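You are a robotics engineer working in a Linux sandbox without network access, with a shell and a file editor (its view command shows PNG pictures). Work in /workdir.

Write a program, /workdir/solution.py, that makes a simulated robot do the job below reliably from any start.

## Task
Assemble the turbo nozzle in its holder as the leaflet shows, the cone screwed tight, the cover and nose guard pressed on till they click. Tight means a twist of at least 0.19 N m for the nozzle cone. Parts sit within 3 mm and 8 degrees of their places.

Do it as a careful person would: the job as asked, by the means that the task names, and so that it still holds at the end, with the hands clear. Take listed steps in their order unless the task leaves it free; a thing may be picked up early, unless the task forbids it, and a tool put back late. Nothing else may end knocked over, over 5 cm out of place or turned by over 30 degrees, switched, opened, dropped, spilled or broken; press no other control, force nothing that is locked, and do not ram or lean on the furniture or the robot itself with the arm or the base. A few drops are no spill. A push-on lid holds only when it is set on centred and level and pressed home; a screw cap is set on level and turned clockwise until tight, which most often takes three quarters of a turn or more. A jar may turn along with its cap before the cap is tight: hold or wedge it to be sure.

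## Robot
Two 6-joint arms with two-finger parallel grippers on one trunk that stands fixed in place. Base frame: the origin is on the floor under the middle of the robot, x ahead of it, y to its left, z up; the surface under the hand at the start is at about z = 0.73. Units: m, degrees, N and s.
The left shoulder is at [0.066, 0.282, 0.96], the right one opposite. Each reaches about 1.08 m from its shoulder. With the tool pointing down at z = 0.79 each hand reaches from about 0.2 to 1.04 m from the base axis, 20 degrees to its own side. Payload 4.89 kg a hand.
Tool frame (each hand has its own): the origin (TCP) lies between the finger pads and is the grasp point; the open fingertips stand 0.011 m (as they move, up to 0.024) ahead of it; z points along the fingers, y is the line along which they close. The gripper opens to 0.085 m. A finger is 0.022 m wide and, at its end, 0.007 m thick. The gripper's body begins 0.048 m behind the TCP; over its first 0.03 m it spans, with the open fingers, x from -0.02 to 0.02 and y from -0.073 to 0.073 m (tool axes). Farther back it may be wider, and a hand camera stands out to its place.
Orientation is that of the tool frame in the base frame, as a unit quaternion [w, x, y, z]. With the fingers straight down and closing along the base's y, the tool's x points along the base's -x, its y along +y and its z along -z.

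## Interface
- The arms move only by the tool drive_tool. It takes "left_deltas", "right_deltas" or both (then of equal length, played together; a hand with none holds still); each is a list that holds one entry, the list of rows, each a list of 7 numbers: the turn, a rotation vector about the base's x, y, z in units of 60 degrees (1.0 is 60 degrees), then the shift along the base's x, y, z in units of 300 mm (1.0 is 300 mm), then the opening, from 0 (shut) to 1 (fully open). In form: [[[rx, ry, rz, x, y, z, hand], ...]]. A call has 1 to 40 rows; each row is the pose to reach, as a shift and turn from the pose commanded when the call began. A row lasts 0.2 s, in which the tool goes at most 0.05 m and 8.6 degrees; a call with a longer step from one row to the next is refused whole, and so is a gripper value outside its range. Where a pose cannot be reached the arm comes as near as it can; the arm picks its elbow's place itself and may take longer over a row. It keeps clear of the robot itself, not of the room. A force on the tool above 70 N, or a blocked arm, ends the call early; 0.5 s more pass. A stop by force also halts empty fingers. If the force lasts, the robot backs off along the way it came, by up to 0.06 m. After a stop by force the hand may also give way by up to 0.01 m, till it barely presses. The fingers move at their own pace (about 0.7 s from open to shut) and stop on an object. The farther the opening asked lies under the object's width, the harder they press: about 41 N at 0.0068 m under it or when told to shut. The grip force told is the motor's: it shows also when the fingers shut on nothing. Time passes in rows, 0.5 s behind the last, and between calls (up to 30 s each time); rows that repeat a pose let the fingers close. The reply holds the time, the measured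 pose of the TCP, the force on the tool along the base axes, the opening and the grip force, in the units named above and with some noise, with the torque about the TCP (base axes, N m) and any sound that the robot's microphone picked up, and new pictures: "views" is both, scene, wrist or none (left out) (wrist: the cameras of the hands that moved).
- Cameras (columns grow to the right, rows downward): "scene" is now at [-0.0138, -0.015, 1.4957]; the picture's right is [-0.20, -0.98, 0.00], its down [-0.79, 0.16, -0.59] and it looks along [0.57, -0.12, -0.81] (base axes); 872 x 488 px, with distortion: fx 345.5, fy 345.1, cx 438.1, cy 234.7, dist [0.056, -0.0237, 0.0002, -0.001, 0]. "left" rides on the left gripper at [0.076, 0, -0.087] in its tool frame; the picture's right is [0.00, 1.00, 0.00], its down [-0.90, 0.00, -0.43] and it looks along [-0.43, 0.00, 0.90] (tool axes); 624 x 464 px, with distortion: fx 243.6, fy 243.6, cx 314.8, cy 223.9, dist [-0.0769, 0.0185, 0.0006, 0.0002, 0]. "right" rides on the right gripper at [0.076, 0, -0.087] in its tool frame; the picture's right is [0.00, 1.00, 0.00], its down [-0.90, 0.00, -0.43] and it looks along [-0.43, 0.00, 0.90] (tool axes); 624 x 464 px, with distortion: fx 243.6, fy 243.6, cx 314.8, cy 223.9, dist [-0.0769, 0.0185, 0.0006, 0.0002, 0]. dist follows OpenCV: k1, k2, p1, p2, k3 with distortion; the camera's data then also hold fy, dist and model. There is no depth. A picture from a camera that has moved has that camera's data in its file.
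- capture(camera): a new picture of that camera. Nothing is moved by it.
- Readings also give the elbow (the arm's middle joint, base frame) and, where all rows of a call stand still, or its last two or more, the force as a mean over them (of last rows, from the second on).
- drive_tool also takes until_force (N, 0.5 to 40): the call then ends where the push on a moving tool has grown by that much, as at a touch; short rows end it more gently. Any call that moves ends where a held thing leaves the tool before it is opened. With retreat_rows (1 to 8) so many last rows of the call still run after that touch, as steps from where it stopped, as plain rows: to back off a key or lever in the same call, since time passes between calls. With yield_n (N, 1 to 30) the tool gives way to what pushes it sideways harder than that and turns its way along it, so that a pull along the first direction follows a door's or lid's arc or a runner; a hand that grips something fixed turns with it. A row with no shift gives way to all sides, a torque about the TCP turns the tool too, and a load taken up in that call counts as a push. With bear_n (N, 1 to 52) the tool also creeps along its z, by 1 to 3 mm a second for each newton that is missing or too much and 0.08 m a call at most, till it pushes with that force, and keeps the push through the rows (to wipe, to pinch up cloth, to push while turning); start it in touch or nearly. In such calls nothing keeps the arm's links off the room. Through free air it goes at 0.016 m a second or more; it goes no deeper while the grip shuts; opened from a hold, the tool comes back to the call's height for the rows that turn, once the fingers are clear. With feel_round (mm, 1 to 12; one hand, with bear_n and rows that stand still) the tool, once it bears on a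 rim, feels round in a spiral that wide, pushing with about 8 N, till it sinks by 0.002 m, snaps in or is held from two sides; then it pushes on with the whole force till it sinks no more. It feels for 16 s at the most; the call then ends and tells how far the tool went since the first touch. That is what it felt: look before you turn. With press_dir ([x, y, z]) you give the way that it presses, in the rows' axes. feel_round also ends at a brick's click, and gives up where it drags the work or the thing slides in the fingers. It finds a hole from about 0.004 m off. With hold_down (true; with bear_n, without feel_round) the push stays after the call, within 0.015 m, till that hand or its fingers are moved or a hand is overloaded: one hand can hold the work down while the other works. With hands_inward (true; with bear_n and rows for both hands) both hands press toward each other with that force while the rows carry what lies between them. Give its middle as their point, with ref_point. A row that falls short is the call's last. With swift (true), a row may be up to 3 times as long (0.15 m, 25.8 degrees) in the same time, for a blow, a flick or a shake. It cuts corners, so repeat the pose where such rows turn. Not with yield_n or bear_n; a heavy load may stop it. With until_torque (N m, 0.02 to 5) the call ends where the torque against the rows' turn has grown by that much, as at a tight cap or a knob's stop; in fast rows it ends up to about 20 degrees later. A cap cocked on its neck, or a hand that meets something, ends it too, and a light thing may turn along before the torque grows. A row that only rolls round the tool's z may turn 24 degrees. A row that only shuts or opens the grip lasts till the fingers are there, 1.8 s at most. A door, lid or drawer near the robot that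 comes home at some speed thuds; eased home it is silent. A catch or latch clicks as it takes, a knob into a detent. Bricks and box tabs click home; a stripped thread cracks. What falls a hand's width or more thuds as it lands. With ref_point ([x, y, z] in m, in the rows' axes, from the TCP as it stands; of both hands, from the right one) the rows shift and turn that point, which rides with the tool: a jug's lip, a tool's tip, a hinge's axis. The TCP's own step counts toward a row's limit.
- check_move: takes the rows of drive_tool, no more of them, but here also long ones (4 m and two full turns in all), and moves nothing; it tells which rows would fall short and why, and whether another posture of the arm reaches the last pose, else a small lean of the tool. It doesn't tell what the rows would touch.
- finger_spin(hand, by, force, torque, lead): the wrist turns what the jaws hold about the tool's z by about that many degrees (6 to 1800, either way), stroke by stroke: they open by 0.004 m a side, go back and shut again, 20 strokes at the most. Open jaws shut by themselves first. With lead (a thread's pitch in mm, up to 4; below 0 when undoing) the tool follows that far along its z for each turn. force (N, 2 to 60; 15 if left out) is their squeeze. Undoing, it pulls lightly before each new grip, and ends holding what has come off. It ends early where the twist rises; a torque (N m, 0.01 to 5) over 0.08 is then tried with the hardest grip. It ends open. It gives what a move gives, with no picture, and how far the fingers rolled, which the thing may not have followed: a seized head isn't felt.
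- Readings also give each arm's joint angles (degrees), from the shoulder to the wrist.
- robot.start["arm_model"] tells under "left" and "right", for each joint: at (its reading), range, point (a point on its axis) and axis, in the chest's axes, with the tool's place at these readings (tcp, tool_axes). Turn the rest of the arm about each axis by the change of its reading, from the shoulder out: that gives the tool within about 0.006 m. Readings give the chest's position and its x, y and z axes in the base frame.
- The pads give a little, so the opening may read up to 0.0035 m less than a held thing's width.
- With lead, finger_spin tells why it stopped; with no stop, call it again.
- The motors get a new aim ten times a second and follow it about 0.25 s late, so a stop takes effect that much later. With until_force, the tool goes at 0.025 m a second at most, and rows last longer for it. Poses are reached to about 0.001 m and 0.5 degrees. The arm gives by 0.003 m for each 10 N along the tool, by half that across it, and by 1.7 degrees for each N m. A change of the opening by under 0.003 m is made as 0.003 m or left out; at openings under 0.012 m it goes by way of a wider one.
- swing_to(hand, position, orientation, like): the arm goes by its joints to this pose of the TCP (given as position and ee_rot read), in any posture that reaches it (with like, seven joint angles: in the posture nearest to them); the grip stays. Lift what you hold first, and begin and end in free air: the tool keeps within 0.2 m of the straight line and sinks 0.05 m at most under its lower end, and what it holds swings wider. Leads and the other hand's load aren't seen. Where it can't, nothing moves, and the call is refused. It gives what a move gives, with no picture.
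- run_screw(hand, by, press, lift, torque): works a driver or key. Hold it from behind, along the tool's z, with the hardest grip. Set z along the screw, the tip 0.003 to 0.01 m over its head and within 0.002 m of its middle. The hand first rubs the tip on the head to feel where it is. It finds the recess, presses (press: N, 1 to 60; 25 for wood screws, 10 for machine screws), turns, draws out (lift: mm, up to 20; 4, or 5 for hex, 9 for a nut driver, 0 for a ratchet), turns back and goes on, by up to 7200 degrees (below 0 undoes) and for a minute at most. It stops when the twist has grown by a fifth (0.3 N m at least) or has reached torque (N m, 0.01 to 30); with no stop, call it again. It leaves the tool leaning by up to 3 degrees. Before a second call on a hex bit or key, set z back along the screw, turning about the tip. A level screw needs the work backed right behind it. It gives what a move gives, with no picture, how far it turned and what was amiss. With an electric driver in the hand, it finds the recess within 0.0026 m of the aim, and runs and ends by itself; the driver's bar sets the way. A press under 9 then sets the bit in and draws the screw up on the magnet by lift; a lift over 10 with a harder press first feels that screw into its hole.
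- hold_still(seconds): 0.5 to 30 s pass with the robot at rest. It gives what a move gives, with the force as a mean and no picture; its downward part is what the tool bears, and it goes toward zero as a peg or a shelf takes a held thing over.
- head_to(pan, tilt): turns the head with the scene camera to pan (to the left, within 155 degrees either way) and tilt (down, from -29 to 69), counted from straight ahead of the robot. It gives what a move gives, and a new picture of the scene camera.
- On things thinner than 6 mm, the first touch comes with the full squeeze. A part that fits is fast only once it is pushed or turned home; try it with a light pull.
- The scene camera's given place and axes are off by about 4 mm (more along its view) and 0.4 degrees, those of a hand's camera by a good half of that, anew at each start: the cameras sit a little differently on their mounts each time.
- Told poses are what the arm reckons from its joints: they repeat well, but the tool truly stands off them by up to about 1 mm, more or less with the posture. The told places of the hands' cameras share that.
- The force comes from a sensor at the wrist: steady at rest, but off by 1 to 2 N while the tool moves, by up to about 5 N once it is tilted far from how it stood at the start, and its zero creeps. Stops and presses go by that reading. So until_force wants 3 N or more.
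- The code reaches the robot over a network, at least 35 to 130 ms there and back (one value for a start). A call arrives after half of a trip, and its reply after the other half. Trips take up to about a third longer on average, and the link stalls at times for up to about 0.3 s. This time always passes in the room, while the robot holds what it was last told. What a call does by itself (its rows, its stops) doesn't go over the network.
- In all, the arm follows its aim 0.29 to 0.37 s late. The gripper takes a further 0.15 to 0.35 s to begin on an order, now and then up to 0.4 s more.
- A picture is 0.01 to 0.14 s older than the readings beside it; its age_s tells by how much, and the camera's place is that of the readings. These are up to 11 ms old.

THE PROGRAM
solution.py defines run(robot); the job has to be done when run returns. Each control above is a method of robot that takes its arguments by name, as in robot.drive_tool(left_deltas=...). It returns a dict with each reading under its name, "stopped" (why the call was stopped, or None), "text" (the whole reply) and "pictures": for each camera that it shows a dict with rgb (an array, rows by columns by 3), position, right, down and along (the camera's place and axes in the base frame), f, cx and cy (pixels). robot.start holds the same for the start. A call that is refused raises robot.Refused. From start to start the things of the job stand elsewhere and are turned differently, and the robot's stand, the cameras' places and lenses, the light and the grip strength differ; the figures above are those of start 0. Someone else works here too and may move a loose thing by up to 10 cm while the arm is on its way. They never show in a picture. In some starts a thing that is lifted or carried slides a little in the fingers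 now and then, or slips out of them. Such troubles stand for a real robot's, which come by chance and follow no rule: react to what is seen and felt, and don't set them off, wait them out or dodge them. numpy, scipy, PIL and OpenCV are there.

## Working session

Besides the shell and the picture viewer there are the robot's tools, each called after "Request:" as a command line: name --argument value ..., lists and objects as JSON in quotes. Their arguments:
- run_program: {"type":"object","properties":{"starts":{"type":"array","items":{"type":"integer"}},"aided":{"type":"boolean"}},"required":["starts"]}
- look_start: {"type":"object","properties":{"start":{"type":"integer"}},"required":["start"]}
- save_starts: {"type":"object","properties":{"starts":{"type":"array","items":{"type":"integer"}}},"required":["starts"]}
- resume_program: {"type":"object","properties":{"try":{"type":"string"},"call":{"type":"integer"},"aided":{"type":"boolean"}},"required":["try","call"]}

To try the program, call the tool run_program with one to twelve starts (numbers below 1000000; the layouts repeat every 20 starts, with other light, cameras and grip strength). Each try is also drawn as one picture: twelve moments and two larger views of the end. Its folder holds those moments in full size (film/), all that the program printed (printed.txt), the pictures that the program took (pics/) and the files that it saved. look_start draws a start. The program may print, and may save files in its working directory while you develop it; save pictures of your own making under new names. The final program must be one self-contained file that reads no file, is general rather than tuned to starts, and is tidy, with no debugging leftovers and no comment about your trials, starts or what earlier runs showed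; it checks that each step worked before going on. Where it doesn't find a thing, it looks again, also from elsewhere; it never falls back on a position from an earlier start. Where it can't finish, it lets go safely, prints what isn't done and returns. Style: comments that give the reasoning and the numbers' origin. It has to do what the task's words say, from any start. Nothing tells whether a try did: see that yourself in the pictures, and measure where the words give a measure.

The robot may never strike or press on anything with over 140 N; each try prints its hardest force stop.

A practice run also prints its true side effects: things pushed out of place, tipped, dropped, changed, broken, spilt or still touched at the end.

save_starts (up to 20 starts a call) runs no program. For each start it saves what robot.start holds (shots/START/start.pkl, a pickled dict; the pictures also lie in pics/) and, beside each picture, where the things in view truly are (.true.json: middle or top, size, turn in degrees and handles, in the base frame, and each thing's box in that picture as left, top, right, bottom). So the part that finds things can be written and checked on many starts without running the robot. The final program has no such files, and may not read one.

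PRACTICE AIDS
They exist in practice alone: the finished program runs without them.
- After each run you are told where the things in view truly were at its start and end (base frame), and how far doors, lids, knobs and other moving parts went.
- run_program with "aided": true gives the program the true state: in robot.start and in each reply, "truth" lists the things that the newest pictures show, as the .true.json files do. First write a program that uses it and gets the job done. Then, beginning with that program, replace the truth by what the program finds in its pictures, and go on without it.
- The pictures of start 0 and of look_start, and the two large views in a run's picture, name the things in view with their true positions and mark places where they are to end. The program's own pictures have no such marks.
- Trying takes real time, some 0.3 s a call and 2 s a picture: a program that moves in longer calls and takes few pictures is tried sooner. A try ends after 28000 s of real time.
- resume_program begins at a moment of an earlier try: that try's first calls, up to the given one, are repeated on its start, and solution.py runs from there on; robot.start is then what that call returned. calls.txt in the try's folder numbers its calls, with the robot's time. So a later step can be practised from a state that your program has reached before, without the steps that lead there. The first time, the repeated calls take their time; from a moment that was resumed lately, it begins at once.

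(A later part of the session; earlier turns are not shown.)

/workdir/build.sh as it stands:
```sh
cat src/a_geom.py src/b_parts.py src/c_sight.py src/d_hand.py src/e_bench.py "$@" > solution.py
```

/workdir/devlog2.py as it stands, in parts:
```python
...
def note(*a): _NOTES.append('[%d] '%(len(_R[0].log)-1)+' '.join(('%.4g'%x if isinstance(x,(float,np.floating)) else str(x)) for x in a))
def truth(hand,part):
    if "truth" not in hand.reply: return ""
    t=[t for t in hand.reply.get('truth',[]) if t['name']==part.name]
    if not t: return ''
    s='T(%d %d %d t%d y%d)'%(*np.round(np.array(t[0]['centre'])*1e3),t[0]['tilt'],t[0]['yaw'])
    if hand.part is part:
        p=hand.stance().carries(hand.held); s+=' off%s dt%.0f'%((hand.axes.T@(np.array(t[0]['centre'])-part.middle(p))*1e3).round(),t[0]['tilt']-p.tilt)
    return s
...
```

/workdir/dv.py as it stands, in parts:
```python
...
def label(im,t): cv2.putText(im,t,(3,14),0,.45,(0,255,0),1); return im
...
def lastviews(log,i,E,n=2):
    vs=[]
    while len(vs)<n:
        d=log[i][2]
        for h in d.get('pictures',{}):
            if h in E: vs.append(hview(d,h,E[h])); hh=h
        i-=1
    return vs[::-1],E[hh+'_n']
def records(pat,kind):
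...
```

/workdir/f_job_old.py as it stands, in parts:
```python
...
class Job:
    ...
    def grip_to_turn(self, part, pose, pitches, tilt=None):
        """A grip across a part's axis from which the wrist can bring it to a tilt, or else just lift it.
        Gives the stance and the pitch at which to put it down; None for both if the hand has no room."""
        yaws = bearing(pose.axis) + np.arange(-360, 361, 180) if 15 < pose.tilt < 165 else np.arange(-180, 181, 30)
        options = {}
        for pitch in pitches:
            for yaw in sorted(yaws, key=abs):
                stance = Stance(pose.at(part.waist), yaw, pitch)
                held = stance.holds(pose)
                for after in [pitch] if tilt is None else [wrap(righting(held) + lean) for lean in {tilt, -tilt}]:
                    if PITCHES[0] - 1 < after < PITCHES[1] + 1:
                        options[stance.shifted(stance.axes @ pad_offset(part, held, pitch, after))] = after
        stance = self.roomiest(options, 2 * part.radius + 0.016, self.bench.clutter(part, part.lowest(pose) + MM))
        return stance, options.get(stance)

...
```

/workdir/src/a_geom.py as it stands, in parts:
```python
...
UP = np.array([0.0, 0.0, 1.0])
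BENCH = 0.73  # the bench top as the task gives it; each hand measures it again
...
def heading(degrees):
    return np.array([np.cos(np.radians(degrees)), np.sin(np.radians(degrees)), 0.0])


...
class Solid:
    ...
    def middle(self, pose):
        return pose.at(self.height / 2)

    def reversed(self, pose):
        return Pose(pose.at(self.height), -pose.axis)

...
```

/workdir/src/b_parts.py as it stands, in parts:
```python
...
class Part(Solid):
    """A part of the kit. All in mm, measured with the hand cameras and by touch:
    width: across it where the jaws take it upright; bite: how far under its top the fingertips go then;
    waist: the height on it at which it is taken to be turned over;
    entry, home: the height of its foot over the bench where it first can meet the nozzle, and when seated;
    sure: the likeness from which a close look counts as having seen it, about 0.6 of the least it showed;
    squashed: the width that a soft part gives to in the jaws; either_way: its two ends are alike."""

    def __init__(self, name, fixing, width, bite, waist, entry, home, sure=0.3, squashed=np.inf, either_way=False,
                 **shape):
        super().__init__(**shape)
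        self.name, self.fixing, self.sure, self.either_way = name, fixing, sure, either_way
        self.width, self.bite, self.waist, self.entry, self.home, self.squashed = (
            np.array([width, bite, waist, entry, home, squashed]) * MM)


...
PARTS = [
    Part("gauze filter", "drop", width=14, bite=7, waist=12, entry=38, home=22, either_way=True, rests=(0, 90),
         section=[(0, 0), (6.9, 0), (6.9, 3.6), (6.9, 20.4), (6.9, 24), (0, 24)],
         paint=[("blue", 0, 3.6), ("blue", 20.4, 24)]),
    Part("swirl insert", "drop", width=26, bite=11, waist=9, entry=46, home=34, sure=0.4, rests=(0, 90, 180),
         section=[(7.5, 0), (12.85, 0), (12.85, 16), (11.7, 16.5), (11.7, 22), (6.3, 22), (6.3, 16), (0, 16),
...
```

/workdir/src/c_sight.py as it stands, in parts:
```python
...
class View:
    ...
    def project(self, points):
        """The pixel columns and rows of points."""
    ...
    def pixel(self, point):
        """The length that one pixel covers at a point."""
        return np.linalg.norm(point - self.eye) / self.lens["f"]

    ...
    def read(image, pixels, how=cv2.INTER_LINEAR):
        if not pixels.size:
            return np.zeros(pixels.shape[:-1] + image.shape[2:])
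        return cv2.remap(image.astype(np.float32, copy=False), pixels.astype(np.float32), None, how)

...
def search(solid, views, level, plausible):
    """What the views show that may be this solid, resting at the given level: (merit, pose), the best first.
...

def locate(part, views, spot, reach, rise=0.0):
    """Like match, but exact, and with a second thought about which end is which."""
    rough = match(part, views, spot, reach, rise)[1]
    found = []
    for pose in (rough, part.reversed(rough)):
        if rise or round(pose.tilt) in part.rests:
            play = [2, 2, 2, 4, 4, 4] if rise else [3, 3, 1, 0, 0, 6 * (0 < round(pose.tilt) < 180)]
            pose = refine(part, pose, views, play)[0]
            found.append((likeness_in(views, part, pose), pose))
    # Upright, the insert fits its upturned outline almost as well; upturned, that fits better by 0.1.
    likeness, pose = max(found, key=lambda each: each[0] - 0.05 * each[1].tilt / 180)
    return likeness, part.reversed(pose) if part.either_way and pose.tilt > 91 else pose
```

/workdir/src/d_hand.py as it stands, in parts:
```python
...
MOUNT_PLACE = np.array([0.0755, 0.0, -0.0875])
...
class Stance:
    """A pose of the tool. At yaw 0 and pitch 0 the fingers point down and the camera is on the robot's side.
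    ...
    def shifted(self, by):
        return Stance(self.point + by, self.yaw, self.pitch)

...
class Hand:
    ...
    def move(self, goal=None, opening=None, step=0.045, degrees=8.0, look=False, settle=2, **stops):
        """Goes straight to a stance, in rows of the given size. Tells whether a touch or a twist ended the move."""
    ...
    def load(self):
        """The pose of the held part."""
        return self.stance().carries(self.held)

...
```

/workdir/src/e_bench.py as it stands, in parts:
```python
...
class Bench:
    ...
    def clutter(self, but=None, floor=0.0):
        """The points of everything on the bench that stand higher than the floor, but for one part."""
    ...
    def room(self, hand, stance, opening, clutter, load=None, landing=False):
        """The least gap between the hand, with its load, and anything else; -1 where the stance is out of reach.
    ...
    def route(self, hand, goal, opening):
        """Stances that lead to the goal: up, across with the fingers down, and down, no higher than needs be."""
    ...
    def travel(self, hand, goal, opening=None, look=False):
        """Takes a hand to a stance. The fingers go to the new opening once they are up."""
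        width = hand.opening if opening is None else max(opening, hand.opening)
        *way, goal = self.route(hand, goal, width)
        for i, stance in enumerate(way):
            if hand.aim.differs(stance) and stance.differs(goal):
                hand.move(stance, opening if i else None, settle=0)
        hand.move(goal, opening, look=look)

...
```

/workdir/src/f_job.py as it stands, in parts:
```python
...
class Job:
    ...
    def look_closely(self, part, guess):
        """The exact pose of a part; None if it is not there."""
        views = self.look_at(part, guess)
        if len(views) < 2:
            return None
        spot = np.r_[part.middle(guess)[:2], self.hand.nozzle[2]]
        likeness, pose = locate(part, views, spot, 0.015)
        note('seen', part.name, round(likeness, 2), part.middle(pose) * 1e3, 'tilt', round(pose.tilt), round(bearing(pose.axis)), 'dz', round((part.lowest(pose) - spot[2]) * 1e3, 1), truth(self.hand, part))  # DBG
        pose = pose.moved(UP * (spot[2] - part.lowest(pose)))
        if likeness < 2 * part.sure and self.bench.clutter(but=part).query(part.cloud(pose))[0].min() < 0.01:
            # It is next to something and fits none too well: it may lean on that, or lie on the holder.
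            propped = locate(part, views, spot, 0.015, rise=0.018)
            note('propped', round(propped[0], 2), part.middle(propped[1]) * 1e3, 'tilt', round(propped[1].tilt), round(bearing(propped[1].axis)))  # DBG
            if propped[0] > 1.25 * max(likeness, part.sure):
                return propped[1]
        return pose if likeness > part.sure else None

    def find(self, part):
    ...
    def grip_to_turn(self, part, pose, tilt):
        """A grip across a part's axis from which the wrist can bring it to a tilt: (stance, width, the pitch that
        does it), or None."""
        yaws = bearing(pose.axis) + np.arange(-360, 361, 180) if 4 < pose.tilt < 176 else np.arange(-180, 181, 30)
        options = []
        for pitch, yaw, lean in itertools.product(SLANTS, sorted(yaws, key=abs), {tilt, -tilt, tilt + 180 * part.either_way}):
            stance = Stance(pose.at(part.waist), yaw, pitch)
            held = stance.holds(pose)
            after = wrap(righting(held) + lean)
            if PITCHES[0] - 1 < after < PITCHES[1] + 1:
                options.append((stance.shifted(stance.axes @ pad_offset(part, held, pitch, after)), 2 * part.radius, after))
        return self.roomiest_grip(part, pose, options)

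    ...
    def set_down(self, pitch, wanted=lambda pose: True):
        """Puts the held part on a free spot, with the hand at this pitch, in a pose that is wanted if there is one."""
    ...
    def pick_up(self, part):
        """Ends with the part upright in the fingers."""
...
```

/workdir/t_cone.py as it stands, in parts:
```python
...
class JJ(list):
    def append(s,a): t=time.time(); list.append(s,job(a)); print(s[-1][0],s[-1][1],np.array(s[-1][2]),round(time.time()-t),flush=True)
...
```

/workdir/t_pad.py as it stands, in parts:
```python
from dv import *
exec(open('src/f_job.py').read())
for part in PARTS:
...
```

Request:
run_program --starts '[49,52,57,58,59,60,61,62]' --aided true

```text
start 49: the program ran to its end; ended at 1093 s after 355 calls; force stops 0; side effects: none; picture: runs/033_start49/film.png
truly, at the start (base frame, m): gauze filter middle [0.803, 0.131, 0.742], turned -116.0 degrees; swirl insert middle [0.722, -0.065, 0.741], turned 35.0 degrees; rotor middle [0.631, -0.073, 0.748], turned -65.0 degrees; ceramic seat middle [0.577, -0.076, 0.734], turned -14.0 degrees; nozzle cone middle [0.887, 0.072, 0.749], turned 131.0 degrees; nozzle cover middle [0.714, -0.151, 0.752], turned -40.0 degrees; nose guard middle [0.654, -0.028, 0.736], turned -136.0 degrees; nozzle inlet body middle [0.803, 0.018, 0.751], turned -135.0 degrees
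truly, at the end (base frame, m): nozzle cone middle [0.803, 0.017, 0.793], turned -28.0 degrees; nozzle cover middle [0.803, 0.018, 0.804], turned 69.0 degrees; nose guard middle [0.803, 0.018, 0.836], turned -135.0 degrees
rotor: it slipped out of the fingers; trying again.
ceramic seat: it slipped out of the fingers; trying again.
nozzle cover: it slipped out of the fingers; trying again.
The nozzle is assembled.

start 52: the program ran to its end; ended at 1071 s after 368 calls; force stops 0; side effects: none; picture: runs/033_start52/film.png
truly, at the start (base frame, m): gauze filter middle [0.861, 0.168, 0.742], turned -1.0 degrees; swirl insert middle [0.838, -0.073, 0.741], turned -39.0 degrees; rotor middle [0.693, -0.066, 0.748], turned -169.0 degrees; ceramic seat middle [0.581, -0.022, 0.734], turned 79.0 degrees; nozzle cone middle [0.845, 0.061, 0.749], turned -70.0 degrees; nozzle cover middle [0.721, -0.14, 0.752], turned -12.0 degrees; nose guard middle [0.81, -0.2, 0.736], turned 17.0 degrees; nozzle inlet body middle [0.755, -0.02, 0.751], turned -90.0 degrees; yellow tray middle [0.755, 0.31, 0.741], turned -90.0 degrees
truly, at the end (base frame, m): swirl insert middle [0.755, -0.02, 0.775], turned -13.0 degrees; rotor middle [0.755, -0.02, 0.799], turned -172.0 degrees; ceramic seat middle [0.755, -0.02, 0.815], turned 130.0 degrees; nozzle cone middle [0.755, -0.02, 0.793], turned -18.0 degrees; nozzle cover middle [0.755, -0.02, 0.804], turned 152.0 degrees; nose guard middle [0.755, -0.02, 0.836], turned 17.0 degrees; new piston middle [0.695, 0.585, 0.752], turned -90.0 degrees
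truly, parts that move: light switch rocker turns from -7 (shut) to 7 (open) degrees: 7 at the start, 7 to 7 on the way, 7 at the end
gauze filter: it slipped out of the fingers; trying again.
gauze filter: it lay askew on the nozzle; trying again.
swirl insert: it slipped out of the fingers; trying again.
ceramic seat: it slipped out of the fingers; trying again.
The nozzle is assembled.

start 57: the program ran to its end; ended at 2160 s after 558 calls; force stops 0; side effects: tn seat on the floor; picture: runs/033_start57/film.png
truly, at the start (base frame, m): gauze filter middle [0.581, 0.025, 0.742], turned -108.0 degrees; swirl insert middle [0.578, 0.122, 0.741], turned 0.0 degrees; rotor middle [0.519, 0.159, 0.748], turned 119.0 degrees; ceramic seat middle [0.55, -0.106, 0.734], turned -120.0 degrees; nozzle cone middle [0.76, 0.042, 0.749], turned 47.0 degrees; nozzle cover middle [0.642, 0.195, 0.752], turned 90.0 degrees; nose guard middle [0.464, 0.171, 0.736], turned 3.0 degrees; yellow tray middle [0.655, 0.41, 0.741], turned -90.0 degrees; nozzle inlet body middle [0.655, 0.08, 0.751], turned -90.0 degrees; new piston middle [0.595, 0.685, 0.752], turned -90.0 degrees; leaflet middle [0.929, 0.57, 0.863], turned -90.0 degrees
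truly, at the end (base frame, m): swirl insert middle [0.655, 0.08, 0.775], turned 111.0 degrees; rotor middle [0.655, 0.08, 0.799], turned 119.0 degrees; nozzle cone middle [0.76, 0.042, 0.749], turned 47.0 degrees; nozzle cover middle [0.642, 0.195, 0.752], turned 90.0 degrees; nose guard middle [0.464, 0.171, 0.736], turned 3.0 degrees; new piston middle [0.595, 0.685, 0.752], turned -90.0 degrees; yellow tray middle [0.655, 0.41, 0.741], turned -90.0 degrees
truly, parts that move: light switch rocker turns from -7 (shut) to 7 (open) degrees: 7 at the start, 7 to 7 on the way, 7 at the end
swirl insert: it slipped out of the fingers; trying again.
ceramic seat: it slipped out of the fingers; trying again.
ceramic seat: the fingers met something on the way down; trying again.
ceramic seat: the fingers met something on the way down; trying again.
ceramic seat: it is nowhere to be seen; trying again.
ceramic seat: the fingers met something on the way down; trying again.
ceramic seat: the fingers met something on the way down; trying again.
ceramic seat: the fingers did not get hold of it; trying again.
ceramic seat: it is nowhere to be seen; trying again.
ceramic seat: the fingers did not get hold of it; trying again.
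Stopped: ceramic seat: the fingers met something on the way down.
Not fitted: ceramic seat, nozzle cone, nozzle cover, nose guard.

start 58: the program ran to its end; ended at 1055 s after 215 calls; force stops 0; side effects: tn swirl on the floor; picture: runs/033_start58/film.png
truly, at the start (base frame, m): gauze filter middle [0.709, -0.163, 0.742], turned 156.0 degrees; swirl insert middle [0.669, 0.088, 0.741], turned -54.0 degrees; rotor middle [0.52, -0.15, 0.748], turned 46.0 degrees; ceramic seat middle [0.628, 0.017, 0.734], turned 90.0 degrees; nozzle cone middle [0.598, -0.086, 0.749], turned -80.0 degrees; nozzle cover middle [0.515, -0.001, 0.752], turned 53.0 degrees; nose guard middle [0.663, -0.24, 0.736], turned 135.0 degrees; yellow tray middle [0.655, 0.26, 0.741], turned -90.0 degrees; nozzle inlet body middle [0.655, -0.07, 0.751], turned -90.0 degrees
truly, at the end (base frame, m): gauze filter middle [0.655, -0.069, 0.764], turned 156.0 degrees; swirl insert middle [0.488, -0.532, 0.011], turned 39.0 degrees; rotor middle [0.52, -0.15, 0.748], turned 46.0 degrees; ceramic seat middle [0.685, 0.049, 0.734], turned 67.0 degrees; nozzle cone middle [0.588, -0.088, 0.749], turned -145.0 degrees; nozzle cover middle [0.515, -0.001, 0.752], turned 53.0 degrees; nose guard middle [0.663, -0.24, 0.736], turned 135.0 degrees; new piston middle [0.595, 0.535, 0.752], turned -90.0 degrees
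truly, parts that move: light switch rocker turns from -7 (shut) to 7 (open) degrees: 7 at the start, 7 to 7 on the way, 7 at the end
swirl insert: it slipped out of the fingers; trying again.
swirl insert: it is nowhere to be seen; trying again.
swirl insert: it is nowhere to be seen; trying again.
swirl insert: it is nowhere to be seen; trying again.
swirl insert: it is nowhere to be seen; trying again.
Stopped: swirl insert: it is nowhere to be seen.
Not fitted: swirl insert, rotor, ceramic seat, nozzle cone, nozzle cover, nose guard.

start 59: the program ran to its end; ended at 930 s after 315 calls; force stops 0; side effects: none; picture: runs/033_start59/film.png
truly, at the start (base frame, m): gauze filter middle [0.517, -0.002, 0.742], turned 76.0 degrees; swirl insert middle [0.509, -0.151, 0.741], turned 97.0 degrees; rotor middle [0.608, -0.157, 0.748], turned -2.0 degrees; ceramic seat middle [0.561, -0.192, 0.734], turned 49.0 degrees; nozzle cone middle [0.773, 0.153, 0.749], turned -94.0 degrees; nozzle cover middle [0.769, -0.14, 0.752], turned 101.0 degrees; nose guard middle [0.754, 0.059, 0.736], turned -31.0 degrees; yellow tray middle [0.655, 0.31, 0.741], turned -90.0 degrees; nozzle inlet body middle [0.655, -0.02, 0.751], turned -90.0 degrees; new piston middle [0.595, 0.585, 0.752], turned -90.0 degrees; leaflet middle [0.929, 0.47, 0.863], turned -90.0 degrees
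truly, at the end (base frame, m): nozzle cone middle [0.655, -0.02, 0.793], turned 77.0 degrees; nozzle cover middle [0.655, -0.02, 0.804], turned 117.0 degrees; nose guard middle [0.655, -0.02, 0.836], turned -31.0 degrees; new piston middle [0.595, 0.585, 0.752], turned -90.0 degrees
truly, parts that move: light switch rocker turns from -7 (shut) to 7 (open) degrees: 7 at the start, 7 to 7 on the way, 7 at the end
gauze filter: it slipped out of the fingers; trying again.
ceramic seat: it slipped out of the fingers; trying again.
nozzle cone: it slipped out of the fingers; trying again.
nozzle cover: it slipped out of the fingers; trying again.
The nozzle is assembled.

start 60: the program ran to its end; ended at 1084 s after 412 calls; force stops 0; side effects: none; picture: runs/033_start60/film.png
truly, at the start (base frame, m): gauze filter middle [0.414, -0.038, 0.742], turned -161.0 degrees; swirl insert middle [0.383, -0.12, 0.741], turned 163.0 degrees; rotor middle [0.672, 0.041, 0.748], turned -49.0 degrees; ceramic seat middle [0.731, -0.209, 0.734], turned 115.0 degrees; nozzle cone middle [0.526, -0.151, 0.749], turned -177.0 degrees; nozzle cover middle [0.634, -0.228, 0.752], turned 144.0 degrees; nose guard middle [0.403, 0.029, 0.736], turned -118.0 degrees; yellow tray middle [0.605, 0.26, 0.741], turned -90.0 degrees; leaflet middle [0.873, -0.112, 0.863], turned -89.0 degrees; leaflet middle [0.879, 0.42, 0.863], turned -90.0 degrees; nozzle inlet body middle [0.605, -0.07, 0.751], turned -90.0 degrees; new piston middle [0.545, 0.535, 0.752], turned -90.0 degrees
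truly, at the end (base frame, m): rotor middle [0.605, -0.069, 0.799], turned -49.0 degrees; ceramic seat middle [0.606, -0.07, 0.815], turned 115.0 degrees; nozzle cone middle [0.605, -0.07, 0.793], turned -110.0 degrees; nozzle cover middle [0.605, -0.07, 0.804], turned -91.0 degrees; nose guard middle [0.605, -0.07, 0.836], turned 69.0 degrees; new piston middle [0.545, 0.535, 0.752], turned -90.0 degrees; rusty piston middle [0.705, 0.605, 0.752], turned -90.0 degrees
gauze filter: it slipped out of the fingers; trying again.
swirl insert: it slipped out of the fingers; trying again.
swirl insert: it lay askew on the nozzle; trying again.
nose guard: it slipped out of the fingers; trying again.
nose guard: it does not click; trying again.
nose guard: it does not click; trying again.
nose guard: it does not click; trying again.
nose guard: it does not click; trying again.
Stopped: nose guard: it does not click.
Not fitted: nose guard.

start 61: the program ran to its end; ended at 786 s after 213 calls; force stops 0; side effects: none; picture: runs/033_start61/film.png
truly, at the start (base frame, m): gauze filter middle [0.585, 0.086, 0.742], turned -64.0 degrees; swirl insert middle [0.753, 0.158, 0.741], turned 135.0 degrees; rotor middle [0.603, -0.105, 0.748], turned 156.0 degrees; ceramic seat middle [0.594, -0.182, 0.734], turned -34.0 degrees; nozzle cone middle [0.658, 0.115, 0.749], turned 49.0 degrees; nozzle cover middle [0.663, -0.243, 0.752], turned 179.0 degrees; nose guard middle [0.528, -0.176, 0.736], turned 102.0 degrees; nozzle inlet body middle [0.655, -0.02, 0.751], turned -90.0 degrees; yellow tray middle [0.655, 0.31, 0.741], turned -90.0 degrees
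truly, at the end (base frame, m): swirl insert middle [0.655, -0.02, 0.775], turned 144.0 degrees; rotor middle [0.655, -0.02, 0.799], turned 155.0 degrees; ceramic seat middle [0.638, -0.063, 0.738], turned -33.0 degrees; nozzle cone middle [0.658, 0.115, 0.749], turned 49.0 degrees; nozzle cover middle [0.663, -0.243, 0.752], turned 179.0 degrees; nose guard middle [0.528, -0.176, 0.736], turned 102.0 degrees; new piston middle [0.595, 0.585, 0.752], turned -90.0 degrees
ceramic seat: it slipped out of the fingers; trying again.
ceramic seat: the fingers have no room beside it; trying again.
ceramic seat: the fingers met something on the way down; trying again.
ceramic seat: the fingers met something on the way down; trying again.
ceramic seat: the fingers have no room beside it; trying again.
ceramic seat: the fingers have no room beside it; trying again.
ceramic seat: the fingers met something on the way down; trying again.
ceramic seat: the fingers have no room beside it; trying again.
Stopped: ceramic seat: the fingers have no room beside it.
Not fitted: ceramic seat, nozzle cone, nozzle cover, nose guard.

start 62: the program ran to its end; ended at 1012 s after 360 calls; force stops 0; side effects: none; picture: runs/033_start62/film.png
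truly, at the start (base frame, m): gauze filter middle [0.571, -0.115, 0.742], turned 155.0 degrees; swirl insert middle [0.552, 0.055, 0.741], turned 172.0 degrees; rotor middle [0.776, -0.078, 0.748], turned -66.0 degrees; ceramic seat middle [0.652, 0.083, 0.734], turned 21.0 degrees; nozzle cone middle [0.697, 0.199, 0.749], turned -54.0 degrees; nozzle cover middle [0.751, 0.041, 0.752], turned 122.0 degrees; nose guard middle [0.559, -0.164, 0.736], turned -130.0 degrees; yellow tray middle [0.655, 0.31, 0.741], turned -90.0 degrees; nozzle inlet body middle [0.655, -0.02, 0.751], turned -90.0 degrees; leaflet middle [0.929, 0.47, 0.863], turned -90.0 degrees; light switch rocker middle [1.034, 0.25, 1.193], turned to 7.0 degrees (shut -7.0, open 7.0); new piston middle [0.595, 0.585, 0.752], turned -90.0 degrees; leaflet middle [0.909, -0.03, 0.863], turned -90.0 degrees; rusty piston middle [0.755, 0.655, 0.752], turned -90.0 degrees
truly, at the end (base frame, m): nozzle cone middle [0.655, -0.02, 0.793], turned -33.0 degrees; nozzle cover middle [0.655, -0.02, 0.804], turned 22.0 degrees; nose guard middle [0.655, -0.02, 0.836], turned -139.0 degrees; new piston middle [0.595, 0.585, 0.752], turned -90.0 degrees
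truly, parts that move: light switch rocker turns from -7 (shut) to 7 (open) degrees: 7 at the start, 7 to 7 on the way, 7 at the end
gauze filter: it slipped out of the fingers; trying again.
ceramic seat: it slipped out of the fingers; trying again.
nozzle cover: it slipped out of the fingers; trying again.
nose guard: it slipped out of the fingers; trying again.
nose guard: it lay askew on the nozzle; trying again.
The nozzle is assembled.
```

```bash
cd /workdir; python3 sm.py 033_start57 033_start58 033_start60 033_start61 | cut -c1-150 | awk '/^==/{n=0} {if(++n>26)next; print}'; grep -A16 'MISHAP nose guard: it slipped' runs/033_start60/notes.txt | cut -c1-120; grep -m3 pull runs/033_start60/notes.txt
```

```text
== runs/033_start57 [553]
   [42] seen gauze filter 0 [566.45   8.66 742.8 ] tilt 0 0 dz -0 T(533 110 742 t0 y-107)
   [70] FORCED ('swirl insert', 'beside', 0.39)
   [79] askew swirl insert 0.25 [649.84  81.07 771.4 ] 11 -56 T(816 82 743 t90 y142)
   [141] FORCED ('ceramic seat', 'travel', 0.58)
   [143] SOUND ['heard: thud']
   [144] SOUND ['heard: thud']
   [155] seen ceramic seat 0.15 [ 780.65 -209.21  737.04] tilt 90 -85 dz -1.4 T(703 -2111 8 t90 y-95)
   [158] seen ceramic seat 0.22 [659.11  34.09 739.25] tilt 90 69 dz 0.8 T(703 -2111 8 t90 y-95)
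   [158] propped 0.26 [658.54  35.27 739.34] tilt 5 76
   [164] seen ceramic seat 0.12 [651.57 135.54 739.86] tilt 90 90 dz 1.4 T(703 -2111 8 t90 y-95)
   [174] seen ceramic seat 0.17 [657.6   35.74 735.56] tilt 0 0 dz 1.1 T(703 -2111 8 t90 y-95)
   [179] seen ceramic seat 0.01 [628.76 136.6  737.87] tilt 90 -90 dz -0.6 T(703 -2111 8 t90 y-95)
   [179] propped 0.29 [650.57 139.01 735.47] tilt 62 -89
   [183] seen ceramic seat 0.06 [657.96 124.17 734.22] tilt 0 0 dz -0.3 T(703 -2111 8 t90 y-95)
   [193] seen ceramic seat 0.35 [659.18  35.56 735.63] tilt 0 0 dz 1.2 T(703 -2111 8 t90 y-95)
   [193] propped 0.36 [659.04  35.76 735.85] tilt 4 -45
   [198] MISHAP ceramic seat: the fingers met something on the way down
   [204] askew ceramic seat 0.25 [651.2   83.38 827.68] 54 90 T(703 -2111 8 t90 y-95)
   [211] seen ceramic seat 0 [657.92 135.68 740.13] tilt 90 -89 dz 1.7 T(703 -2111 8 t90 y-95)
   [215] seen ceramic seat 0.13 [ 781.62 -209.63  735.74] tilt 90 89 dz -2.7 T(703 -2111 8 t90 y-95)
   [219] seen ceramic seat 0.22 [659.2   32.65 737.56] tilt 0 0 dz 3.1 T(703 -2111 8 t90 y-95)
   [219] propped 0.26 [658.89  35.45 743.27] tilt 3 11
   [230] seen ceramic seat 0.04 [627.05 136.57 738.37] tilt 90 89 dz -0.1 T(703 -2111 8 t90 y-95)
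   [230] propped 0.31 [620.81 141.13 760.09] tilt 80 -179
   [236] seen ceramic seat 0.22 [659.11  31.86 737.05] tilt 0 0 dz 2.6 T(703 -2111 8 t90 y-95)
== runs/033_start58 [211]
   [61] FORCED ('swirl insert', 'beside', 0.41)
   [66] SOUND ['heard: thud, thud']
   [70] sits swirl insert 0.21 [ 0.09  0.96 -4.9 ] T(488 -532 11 t180 y39)
   [70] askew swirl insert 0.29 [648.8  -63.63 771.91] 17 -78 T(488 -532 11 t180 y39)
   [89] seen swirl insert 0.05 [703.46 219.1  745.71] tilt 90 -108 dz 2.3 T(488 -532 11 t180 y39)
   [93] seen swirl insert 0.1 [602.85 222.41 743.32] tilt 90 -122 dz -0.1 T(488 -532 11 t180 y39)
   [97] seen swirl insert 0.09 [701.74 169.7  742.66] tilt 90 90 dz -0.7 T(488 -532 11 t180 y39)
   [97] MISHAP swirl insert: it is nowhere to be seen
   [102] sits swirl insert 0.22 [-0.35  0.49 -5.33] T(488 -532 11 t180 y39)
   [102] askew swirl insert 0.25 [650.06 -67.23 772.31] 11 -62 T(488 -532 11 t180 y39)
   [114] seen swirl insert 0.09 [603.81 224.99 742.71] tilt 90 -139 dz -0.7 T(488 -532 11 t180 y39)
   [122] seen swirl insert 0.07 [708.38 218.86 743.81] tilt 90 -67 dz 0.4 T(488 -532 11 t180 y39)
   [124] seen swirl insert 0 [608.02 220.11 746.09] tilt 90 -99 dz 2.7 T(488 -532 11 t180 y39)
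   [126] seen swirl insert 0.07 [667.07 208.92 743.35] tilt 90 -90 dz -0 T(488 -532 11 t180 y39)
   [126] MISHAP swirl insert: it is nowhere to be seen
   [131] sits swirl insert 0.25 [-0.85 -0.26 -5.9 ] T(488 -532 11 t180 y39)
   [131] askew swirl insert 0.36 [654.22 -72.72 767.68] 169 -107 T(488 -532 11 t180 y39)
   [149] seen swirl insert 0.06 [646.34 207.82 743.51] tilt 90 90 dz 0.1 T(488 -532 11 t180 y39)
   [151] seen swirl insert 0.15 [704.6  220.36 743.89] tilt 90 -55 dz 0.5 T(488 -532 11 t180 y39)
   [153] seen swirl insert 0.12 [608.19 220.7  744.18] tilt 90 -99 dz 0.8 T(488 -532 11 t180 y39)
   [153] MISHAP swirl insert: it is nowhere to be seen
   [158] sits swirl insert 0.23 [-0.56  0.29 -5.93] T(488 -532 11 t180 y39)
   [158] askew swirl insert 0.25 [649.   -63.73 772.  ] 16 -69 T(488 -532 11 t180 y39)
   [170] seen swirl insert 0.12 [603.98 222.86 743.84] tilt 90 -120 dz 0.5 T(488 -532 11 t180 y39)
   [178] seen swirl insert 0.05 [682.3  203.67 743.28] tilt 90 -84 dz -0.1 T(488 -532 11 t180 y39)
== runs/033_start60 [408]
   [48] FORCED ('gauze filter', 'hover', 0.43)
   [61] seen swirl insert 0 [ 366.28 -134.03  740.93] tilt 0 0 dz -0.6 T(464 -171 741 t0 y163)
   [73] FORCED ('swirl insert', 'beside', 0.56)
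   [82] askew swirl insert 0.64 [605.15 -78.63 785.11] 24 -89 T(605 -79 785 t26 y164)
   [93] MISHAP swirl insert: it lay askew on the nozzle
   [99] sits swirl insert 0.26 [-0.34  0.26 -7.09] T(495 -72 741 t0 y161)
   [99] askew swirl insert 0.35 [598.62 -63.32 771.21] 166 133 T(495 -72 741 t0 y161)
   [263] FORCED ('nose guard', 'near', 0.47)
   [285] slid nose guard 0 0.44 0.44 0.0301 T(606 -70 867 t180 y73) off[-0.  0.  0.] dt180
   [303]   pull -0.8 [ 0.5 -0.3  0.7] 
   [304] MISHAP nose guard: it does not click
   [309] sits nose guard 0.51 [-0.22  0.36  1.04] T(605 -70 836 t180 y71)
   [329]   pull -1 [ 1.  -0.1  0.5] 
   [330] MISHAP nose guard: it does not click
   [335] sits nose guard 0.51 [0.05 0.09 0.76] T(605 -70 836 t180 y69)
   [355]   pull -1.3 [0.8 0.3 0.5] 
   [356] MISHAP nose guard: it does not click
   [361] sits nose guard 0.51 [-0.25  0.27  1.18] T(605 -70 836 t180 y69)
   [381]   pull -1 [ 1.1 -0.1 -0.1] 
   [382] MISHAP nose guard: it does not click
   [387] sits nose guard 0.51 [-0.04  0.44  0.49] T(605 -70 836 t180 y69)
   [407]   pull -1.4 [ 0.9 -0.1  0.5] 
   [408] MISHAP nose guard: it does not click
== runs/033_start61 [209]
   [95] FORCED ('ceramic seat', 'travel', 0.55)
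   [97] SOUND ['heard: thud']
   [109] seen ceramic seat 0.43 [640.85 -63.61 733.59] tilt 0 0 dz -1 T(638 -63 738 t0 y-33)
   [109] propped 0.69 [639.08 -63.62 739.64] tilt 16 176
   [109] MISHAP ceramic seat: the fingers have no room beside it
   [121] seen ceramic seat 0.41 [641.21 -64.15 733.55] tilt 0 0 dz -1 T(638 -63 738 t0 y-33)
   [121] propped 0.72 [638.62 -64.66 739.85] tilt 15 137
   [125] MISHAP ceramic seat: the fingers met something on the way down
   [142] MISHAP ceramic seat: the fingers met something on the way down
   [155] seen ceramic seat 0.41 [641.15 -63.72 733.55] tilt 0 0 dz -1 T(638 -63 738 t0 y-33)
   [155] propped 0.73 [638.85 -64.23 739.79] tilt 15 145
   [155] MISHAP ceramic seat: the fingers have no room beside it
   [167] seen ceramic seat 0.41 [640.89 -63.64 733.66] tilt 0 0 dz -0.9 T(638 -63 738 t0 y-33)
   [167] propped 0.73 [638.55 -64.14 740.36] tilt 15 142
   [167] MISHAP ceramic seat: the fingers have no room beside it
   [184] MISHAP ceramic seat: the fingers met something on the way down
   [197] seen ceramic seat 0.43 [640.72 -63.68 733.37] tilt 0 0 dz -1.2 T(638 -63 738 t0 y-33)
   [197] propped 0.72 [638.81 -63.88 739.63] tilt 16 169
   [197] MISHAP ceramic seat: the fingers have no room beside it
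   [209] seen ceramic seat 0.43 [640.5  -63.76 733.62] tilt 0 0 dz -0.9 T(638 -63 738 t0 y-33)
   [209] propped 0.71 [638.84 -63.92 739.77] tilt 17 173
   [209] MISHAP ceramic seat: the fingers have no room beside it
[267] MISHAP nose guard: it slipped out of the fingers
[272] sits nose guard 0.01 [-0.06 -0.3   9.62] T(743 -72 736 t180 y73)
[272] askew nose guard 0.02 [608.92 -58.98 849.6 ] 26 -77 T(743 -72 736 t180 y73)
[276] survey nose guard [(0.68, array([742., -72.]), 0), (0.26, array([ 622., -113.]), 90)] T(743 -72 736 t180 y73)
[279] seen nose guard 0.53 [743.59 -72.09 737.15] tilt 0 0 dz 0.8 T(743 -72 736 t180 y73)
[283] shut nose guard 0.0301 35.6 [-0.4  0.5  1. ]
[285] slid nose guard 0 0.44 0.44 0.0301 T(606 -70 867 t180 y73) off[-0.  0.  0.] dt180
[288] bears 0 [0. 0. 0.] [0.18 0.02] [-0.4  0.   1.9]
[289]   press 0 [-0.1 -0.2  3.5] 
[290]   press 0 [-1.  -0.2  8.4] 
[291]   press 0 [-1.7 -0.3 10.3] 
[292]   press -0.1 [-0.8 -0.8 13.9] 
[293]   press -0.1 [-2.5 -1.3 16.8] 
[294]   press -0.1 [-2.1 -1.8 20.6] 
[295]   press -0.2 [-2.6 -2.1 22.7] 
[296]   press -0.9 [-2.8 -2.3 25. ] 
[297]   press -1.9 [-3.  -2.4 24.8] 
[303]   pull -0.8 [ 0.5 -0.3  0.7] 
[329]   pull -1 [ 1.  -0.1  0.5] 
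[355]   pull -1.3 [0.8 0.3 0.5] 
```

```bash
cd /workdir; cat > t_a.py <<'E'
from dv import *
def crop(v,c,half,n=260):
    u=v.project(c); r=half/v.pixel(c); k=n/2/r
    M=np.array([[k,0,n/2-k*u[0]],[0,k,n/2-k*u[1]]])
    im=cv2.warpAffine(v.lens['rgb'][:,:,::-1].copy(),M,(n,n),flags=cv2.INTER_CUBIC).astype(np.float32)
    lo,hi=np.percentile(im,1),np.percentile(im,70)
    return (np.clip((im-lo)/(hi-lo),0,1)**.6*255).astype(np.uint8)
rows=[]
for pat,kind,name in (('033_start60','(seen|slid) nose','guard'),('033_start59','(seen|slid) nose','guard'),('032_start56','(seen|slid|sits) ceramic','seat')):
    row=[]
    for run,log,E,i,l in records(pat,kind):
        vs,nz=lastviews(log,i,E,1 if 'slid' in l else 2)
        m=re.search(r'T\((\S+) (\S+) (\S+) t(\d+)',l); c=np.array(m.groups()[:3],float)*1e-3
        if 'sits' in l and c[2]<.8: continue
        row+=[label(crop(v,c,.024 if name=='guard' else .014),f'{i} t{m[4]}') for v in vs]
    row=row[:2]+row[-5:] if len(row)>7 else row
    rows.append(np.hstack(row+[0*row[0]]*(7-len(row))))
cv2.imwrite('v/held.png',np.vstack(rows))
E
python3 t_a.py
```

```text
(no output)
```

View /workdir/v/held.png

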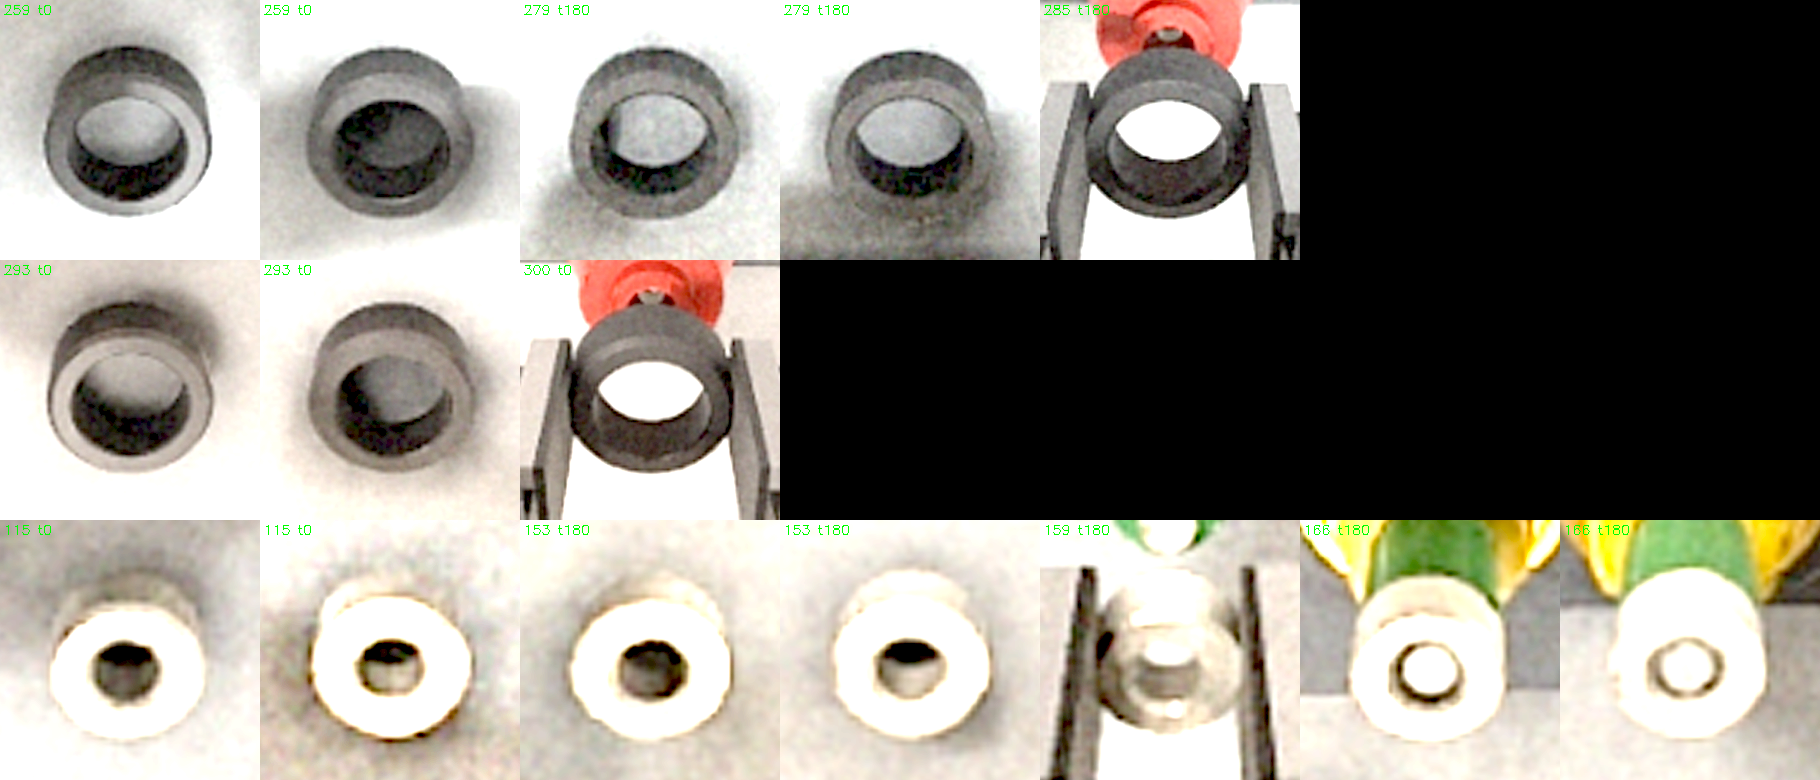

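```bash
cd /workdir; for r in runs/03[0-3]*; do grep -q 'shut nose' $r/notes.txt && echo $r $(grep 'shut nose' $r/notes.txt | awk '{print $5,$6}' | tail -1) '|' $(sed -n '/shut nose/,$p' $r/notes.txt | grep bears | tail -1 | cut -d' ' -f3) '|' $(sed -n '/shut nose/,$p' $r/notes.txt | grep press | tail -3 | sed 's/.*press \([^ ]*\) .* \([^ ]*\)\].*/\1:\2/'); done | cut -c6-; cat > t_slip.py <<'E'
from dv import *
for d_ in sorted(glob.glob('runs/0[23]*/log.pkl')):
    if int(d_[5:8])<int(sys.argv[1]): continue
    log=pickle.load(open(d_,'rb'))
    t0=0
    for i,(n,k,d) in enumerate(log):
        if n!='drive_tool' or 'refused' in d: continue
        h='left' if 'left_deltas' in k else 'right'
        if d[h+'_grasp_force']>10 and log[i-1][2].get(h+'_grasp_force',0)<10: t0=d['time_s']; p0=np.array(d[h+'_position']); i0=i
        if 'left the tool' in (d['stopped'] or ''):
            rows=np.array(k[h+'_deltas'][0]); r=int(re.search(r'row (\d+)',d['stopped'])[1])
            v=(rows[r-1,3:6]-(rows[r-2,3:6] if r>1 else 0))*.3/.2
            print(d_[5:16],i,'call+',i-i0,'row',r,'of',len(rows),'dt',round(d['time_s']-t0,1),'moved',((np.array(d[h+'_position'])-p0)*1e3).round(),'v',v,'op',log[i0][2][h+'_opening'],log[i0][2][h+'_grasp_force'])
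E
python3 t_slip.py 20
```

```text
030_start22 0.0296 36.5 | 2.1 | 1.9:11.3 1.6:13.6 0.6:16.3
030_start23 0.0296 43.9 | 1.8 | 1.5: 1.5:14.1 0.4:17.3
031_start40 0.03 39.7 | 1.1 | 0.9:12.8 1:15.2 -0.1:
031_start41 0.03 31.1 | 1.3 | 1.1:12.3 1:14.1 -0.1:16.9
031_start44 0.0296 33.6 | 0.1 | -0.4:10.4 -0.4:12.9 -1.5:14.9
031_start45 0.0296 30.0 | 1.2 | 1:10.6 0.9:12.9 -0.1:15.1
031_start46 0.03 24.7 | 1.1 | -0.8:16.5 -1.5:16.4 -3.4:16.8
031_start47 0.0294 25.0 | 1.3 | 1: 0.9:12.9 0:15.6
031_start48 0.0295 31.8 | 1.5 | 1.1:11.1 1.1:12.8 -0:
031_start50 0.0299 32.0 | 1.3 | 1.1:12.7 1.1:14.5 0.1:16.5
031_start51 0.0299 32.1 | 1.3 | 1.1:13.3 1:15.2 0:
032_start53 0.03 25.0 | 1.4 | -2.3:15.7 -3.1: -3.7:19.2
032_start54 0.03 34.3 | 1.5 | 1.2:12.5 1.2:14.4 0.2:16.2
032_start55 0.03 25.7 | 1.1 | 1:13.2 0.9: 0.1:16.5
032_start56 0.0296 44.1 | 0.2 | 0:13.4 -0.1:15.6 -1.3:18.6
033_start49 0.0297 19.9 | 1.2 | -1.7:16.1 -3:17.1 -3.6:18.4
033_start52 0.0299 39.0 | 1.2 | 1: 1:13.5 -0.1:16.1
033_start59 0.0299 26.2 | 1.1 | 0.8:12.1 1:13.9 -0.3:16.1
033_start60 0.0295 29.2 | 0 | -3.5:31.2 -3.6:34.1 -3.6:36.8
033_start62 0.0295 23.8 | 0.6 | 0.3:12.4 0.2:14.6 -0.8:16.1
023_start21 142 call+ 0 row 1 of 9 dt 0.0 moved [0. 0. 0.] v [0. 0. 0.] op 0.0 17.9
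026_start22 50 call+ 5 row 7 of 8 dt 7.5 moved [84. 95. 29.] v [ 0.    0.   -0.01] op 0.0136 29.5
026_start23 106 call+ 4 row 8 of 10 dt 7.5 moved [34. -3. 26.] v [0. 0. 0.] op 0.0419 39.2
026_start23 151 call+ 1 row 4 of 4 dt 1.7 moved [  0.   0. 110.] v [0.   0.   0.08] op 0.0416 36.7
027_start24 340 call+ 4 row 11 of 11 dt 9.0 moved [-151.  103.   50.] v [-0. -0.  0.] op 0.0292 27.4
030_start22 191 call+ 1 row 4 of 4 dt 1.8 moved [ -0.   0. 110.] v [0.   0.   0.08] op 0.0195 37.1
031_start49 111 call+ 3 row 10 of 22 dt 6.9 moved [-64.  18.  50.] v [-0.06  0.02  0.  ] op 0.0421 19.5
031_start50 141 call+ 1 row 4 of 4 dt 1.9 moved [ -0.  -0. 101.] v [0.   0.   0.07] op 0.0416 32.2
032_start55 217 call+ 1 row 5 of 5 dt 2.2 moved [ -0.  -0. 115.] v [0.   0.   0.06] op 0.0416 22.1
033_start59 151 call+ 1 row 2 of 2 dt 1.8 moved [-0.  0. 41.] v [0.  0.  0.1] op 0.0422 22.7
033_start62 252 call+ 1 row 5 of 5 dt 2.0 moved [ -0.   0. 129.] v [0.   0.   0.06] op 0.0195 23.3
```

```bash
cd /workdir; python3 - <<'E'
def rep(a,b,new):
    global s
    i=s.index(a); j=s.index(b,i); s=s[:i]+new+s[j:]
def sub(a,b):
    global s
    assert a in s,a
    s=s.replace(a,b)
p='src/c_sight.py'; s=open(p).read()
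sub('''    likeness, pose = max(found, key=lambda each: each[0] - 0.05 * each[1].tilt / 180)
    return likeness, part.reversed(pose) if part.either_way and pose.tilt > 91 else pose''','''    likeness, pose = max(found, key=lambda each: each[0] - 0.05 * each[1].tilt / 180)
    return likeness, part.reversed(pose) if part.ends_alike and pose.axis @ expected < 0 else pose''')
sub('''def locate(part, views, spot, reach, rise=0.0):
    """Like match, but exact, and with a second thought about which end is which."""''','''def locate(part, views, spot, reach, rise=0.0, expected=UP):
    """Like match, but exact, and with a second thought about which end is which.
    Where the ends look alike, the axis is taken to point the expected way."""''')
open(p,'w').write(s)
p='src/b_parts.py'; s=open(p).read()
s=s.replace("either_way: its two ends are alike","ends_alike: pictures don't tell its ends apart").replace("either_way","ends_alike")
open(p,'w').write(s)

p='src/f_job.py'; s=open(p).read()
sub("{tilt, -tilt, tilt + 180 * part.either_way}","{tilt, -tilt}")
sub("locate(part, views, spot, 0.015)","locate(part, views, spot, 0.015, expected=guess.axis)")
sub("locate(part, views, spot, 0.015, rise=0.018)","locate(part, views, spot, 0.015, 0.018, guess.axis)")
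open(p,'w').write(s)

p='src/e_bench.py'; s=open(p).read()
sub('''        *way, goal = self.route(hand, goal, width)
''','''        # A part that slips out of a slow hand stays where it falls; out of a fast one, it rolls off the bench.
        step = 0.015 if hand.part else 0.045
        *way, goal = self.route(hand, goal, width)
''')
sub("opening if i else None, settle=0)","opening if i else None, step, settle=0)")
sub("hand.move(goal, opening, look=look)","hand.move(goal, opening, step, look=look)")
open(p,'w').write(s)
E
cat > dev_close.py <<'E'
def _close(job,part,tag):
    pose=job.find(part); h=job.hand; b=job.bench
    for k,(elev,d,at) in enumerate(((62,.034,1),(45,.036,1),(28,.052,.5))):
        c=part.middle(pose)+UP*part.height*(at-.5); best=None
        for yaw in range(-120,121,20):
            st=Stance(np.zeros(3),yaw,-45 if elev<60 else -35)
            eye=c+d*(np.sin(np.radians(elev))*UP-np.cos(np.radians(elev))*heading(yaw))
            eye[2]=max(eye[2],BENCH+.033)
            st=st.shifted(eye-st.axes@MOUNT_PLACE)
            r=b.room(h,st,.06,b.clutter(but=part),landing=True)
            if best is None or r>best[0]+.002: best=r,st
        b.travel(h,best[1].shifted(UP*.05),.06); h.move(best[1],step=.01,look=True)
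        note('close',part.name,tag,best[0],truth(h,part))
        h.move(best[1].shifted(UP*.05))
def _exp(self):
    for part in (PARTS[3],PARTS[0],PARTS[6]):
        self.pick_up(part); self.set_down(0)
        _close(self,part,'up')
        self.leads[part]=[part.reversed(self.bench.loose[part])]
        self.pick_up(part); self.set_down(0)
        _close(self,part,'down')
        self.leads[part]=[self.bench.loose[part]]
Job.assemble=_exp
E
sh build.sh src/f_job.py devlog2.py dev_close.py
```

```text
(no output)
```

Request:
run_program --starts '[44]' --aided true

```text
start 44: the program ran to its end; ended at 396 s after 146 calls; force stops 0; side effects: none; picture: runs/034_start44/film.png
truly, at the start (base frame, m): gauze filter middle [0.564, 0.078, 0.742], turned 29.0 degrees; swirl insert middle [0.65, -0.055, 0.741], turned 82.0 degrees; rotor middle [0.655, 0.135, 0.748], turned -106.0 degrees; ceramic seat middle [0.607, 0.127, 0.734], turned 169.0 degrees; nozzle cone middle [0.806, 0.11, 0.749], turned -114.0 degrees; nozzle cover middle [0.665, -0.176, 0.752], turned 127.0 degrees; nose guard middle [0.749, -0.06, 0.736], turned 172.0 degrees; yellow tray middle [0.705, 0.36, 0.741], turned -90.0 degrees; nozzle inlet body middle [0.705, 0.03, 0.751], turned -90.0 degrees; new piston middle [0.645, 0.635, 0.752], turned -90.0 degrees; leaflet middle [0.979, 0.52, 0.863], turned -90.0 degrees
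truly, at the end (base frame, m): gauze filter middle [0.564, 0.078, 0.742], turned 29.0 degrees; swirl insert middle [0.65, -0.055, 0.741], turned 82.0 degrees; rotor middle [0.655, 0.135, 0.748], turned -106.0 degrees; ceramic seat middle [0.556, -0.023, 0.734], turned 169.0 degrees; nozzle cone middle [0.806, 0.11, 0.749], turned -114.0 degrees; nozzle cover middle [0.665, -0.176, 0.752], turned 127.0 degrees; nose guard middle [0.749, -0.06, 0.736], turned 172.0 degrees; new piston middle [0.645, 0.635, 0.752], turned -90.0 degrees
Stopped: the left arm was stopped: stopped in row 3 (left hand): the held thing left the tool; the commanded pose is now the measured one.
Not fitted: gauze filter, swirl insert, rotor, ceramic seat, nozzle cone, nozzle cover, nose guard.
```

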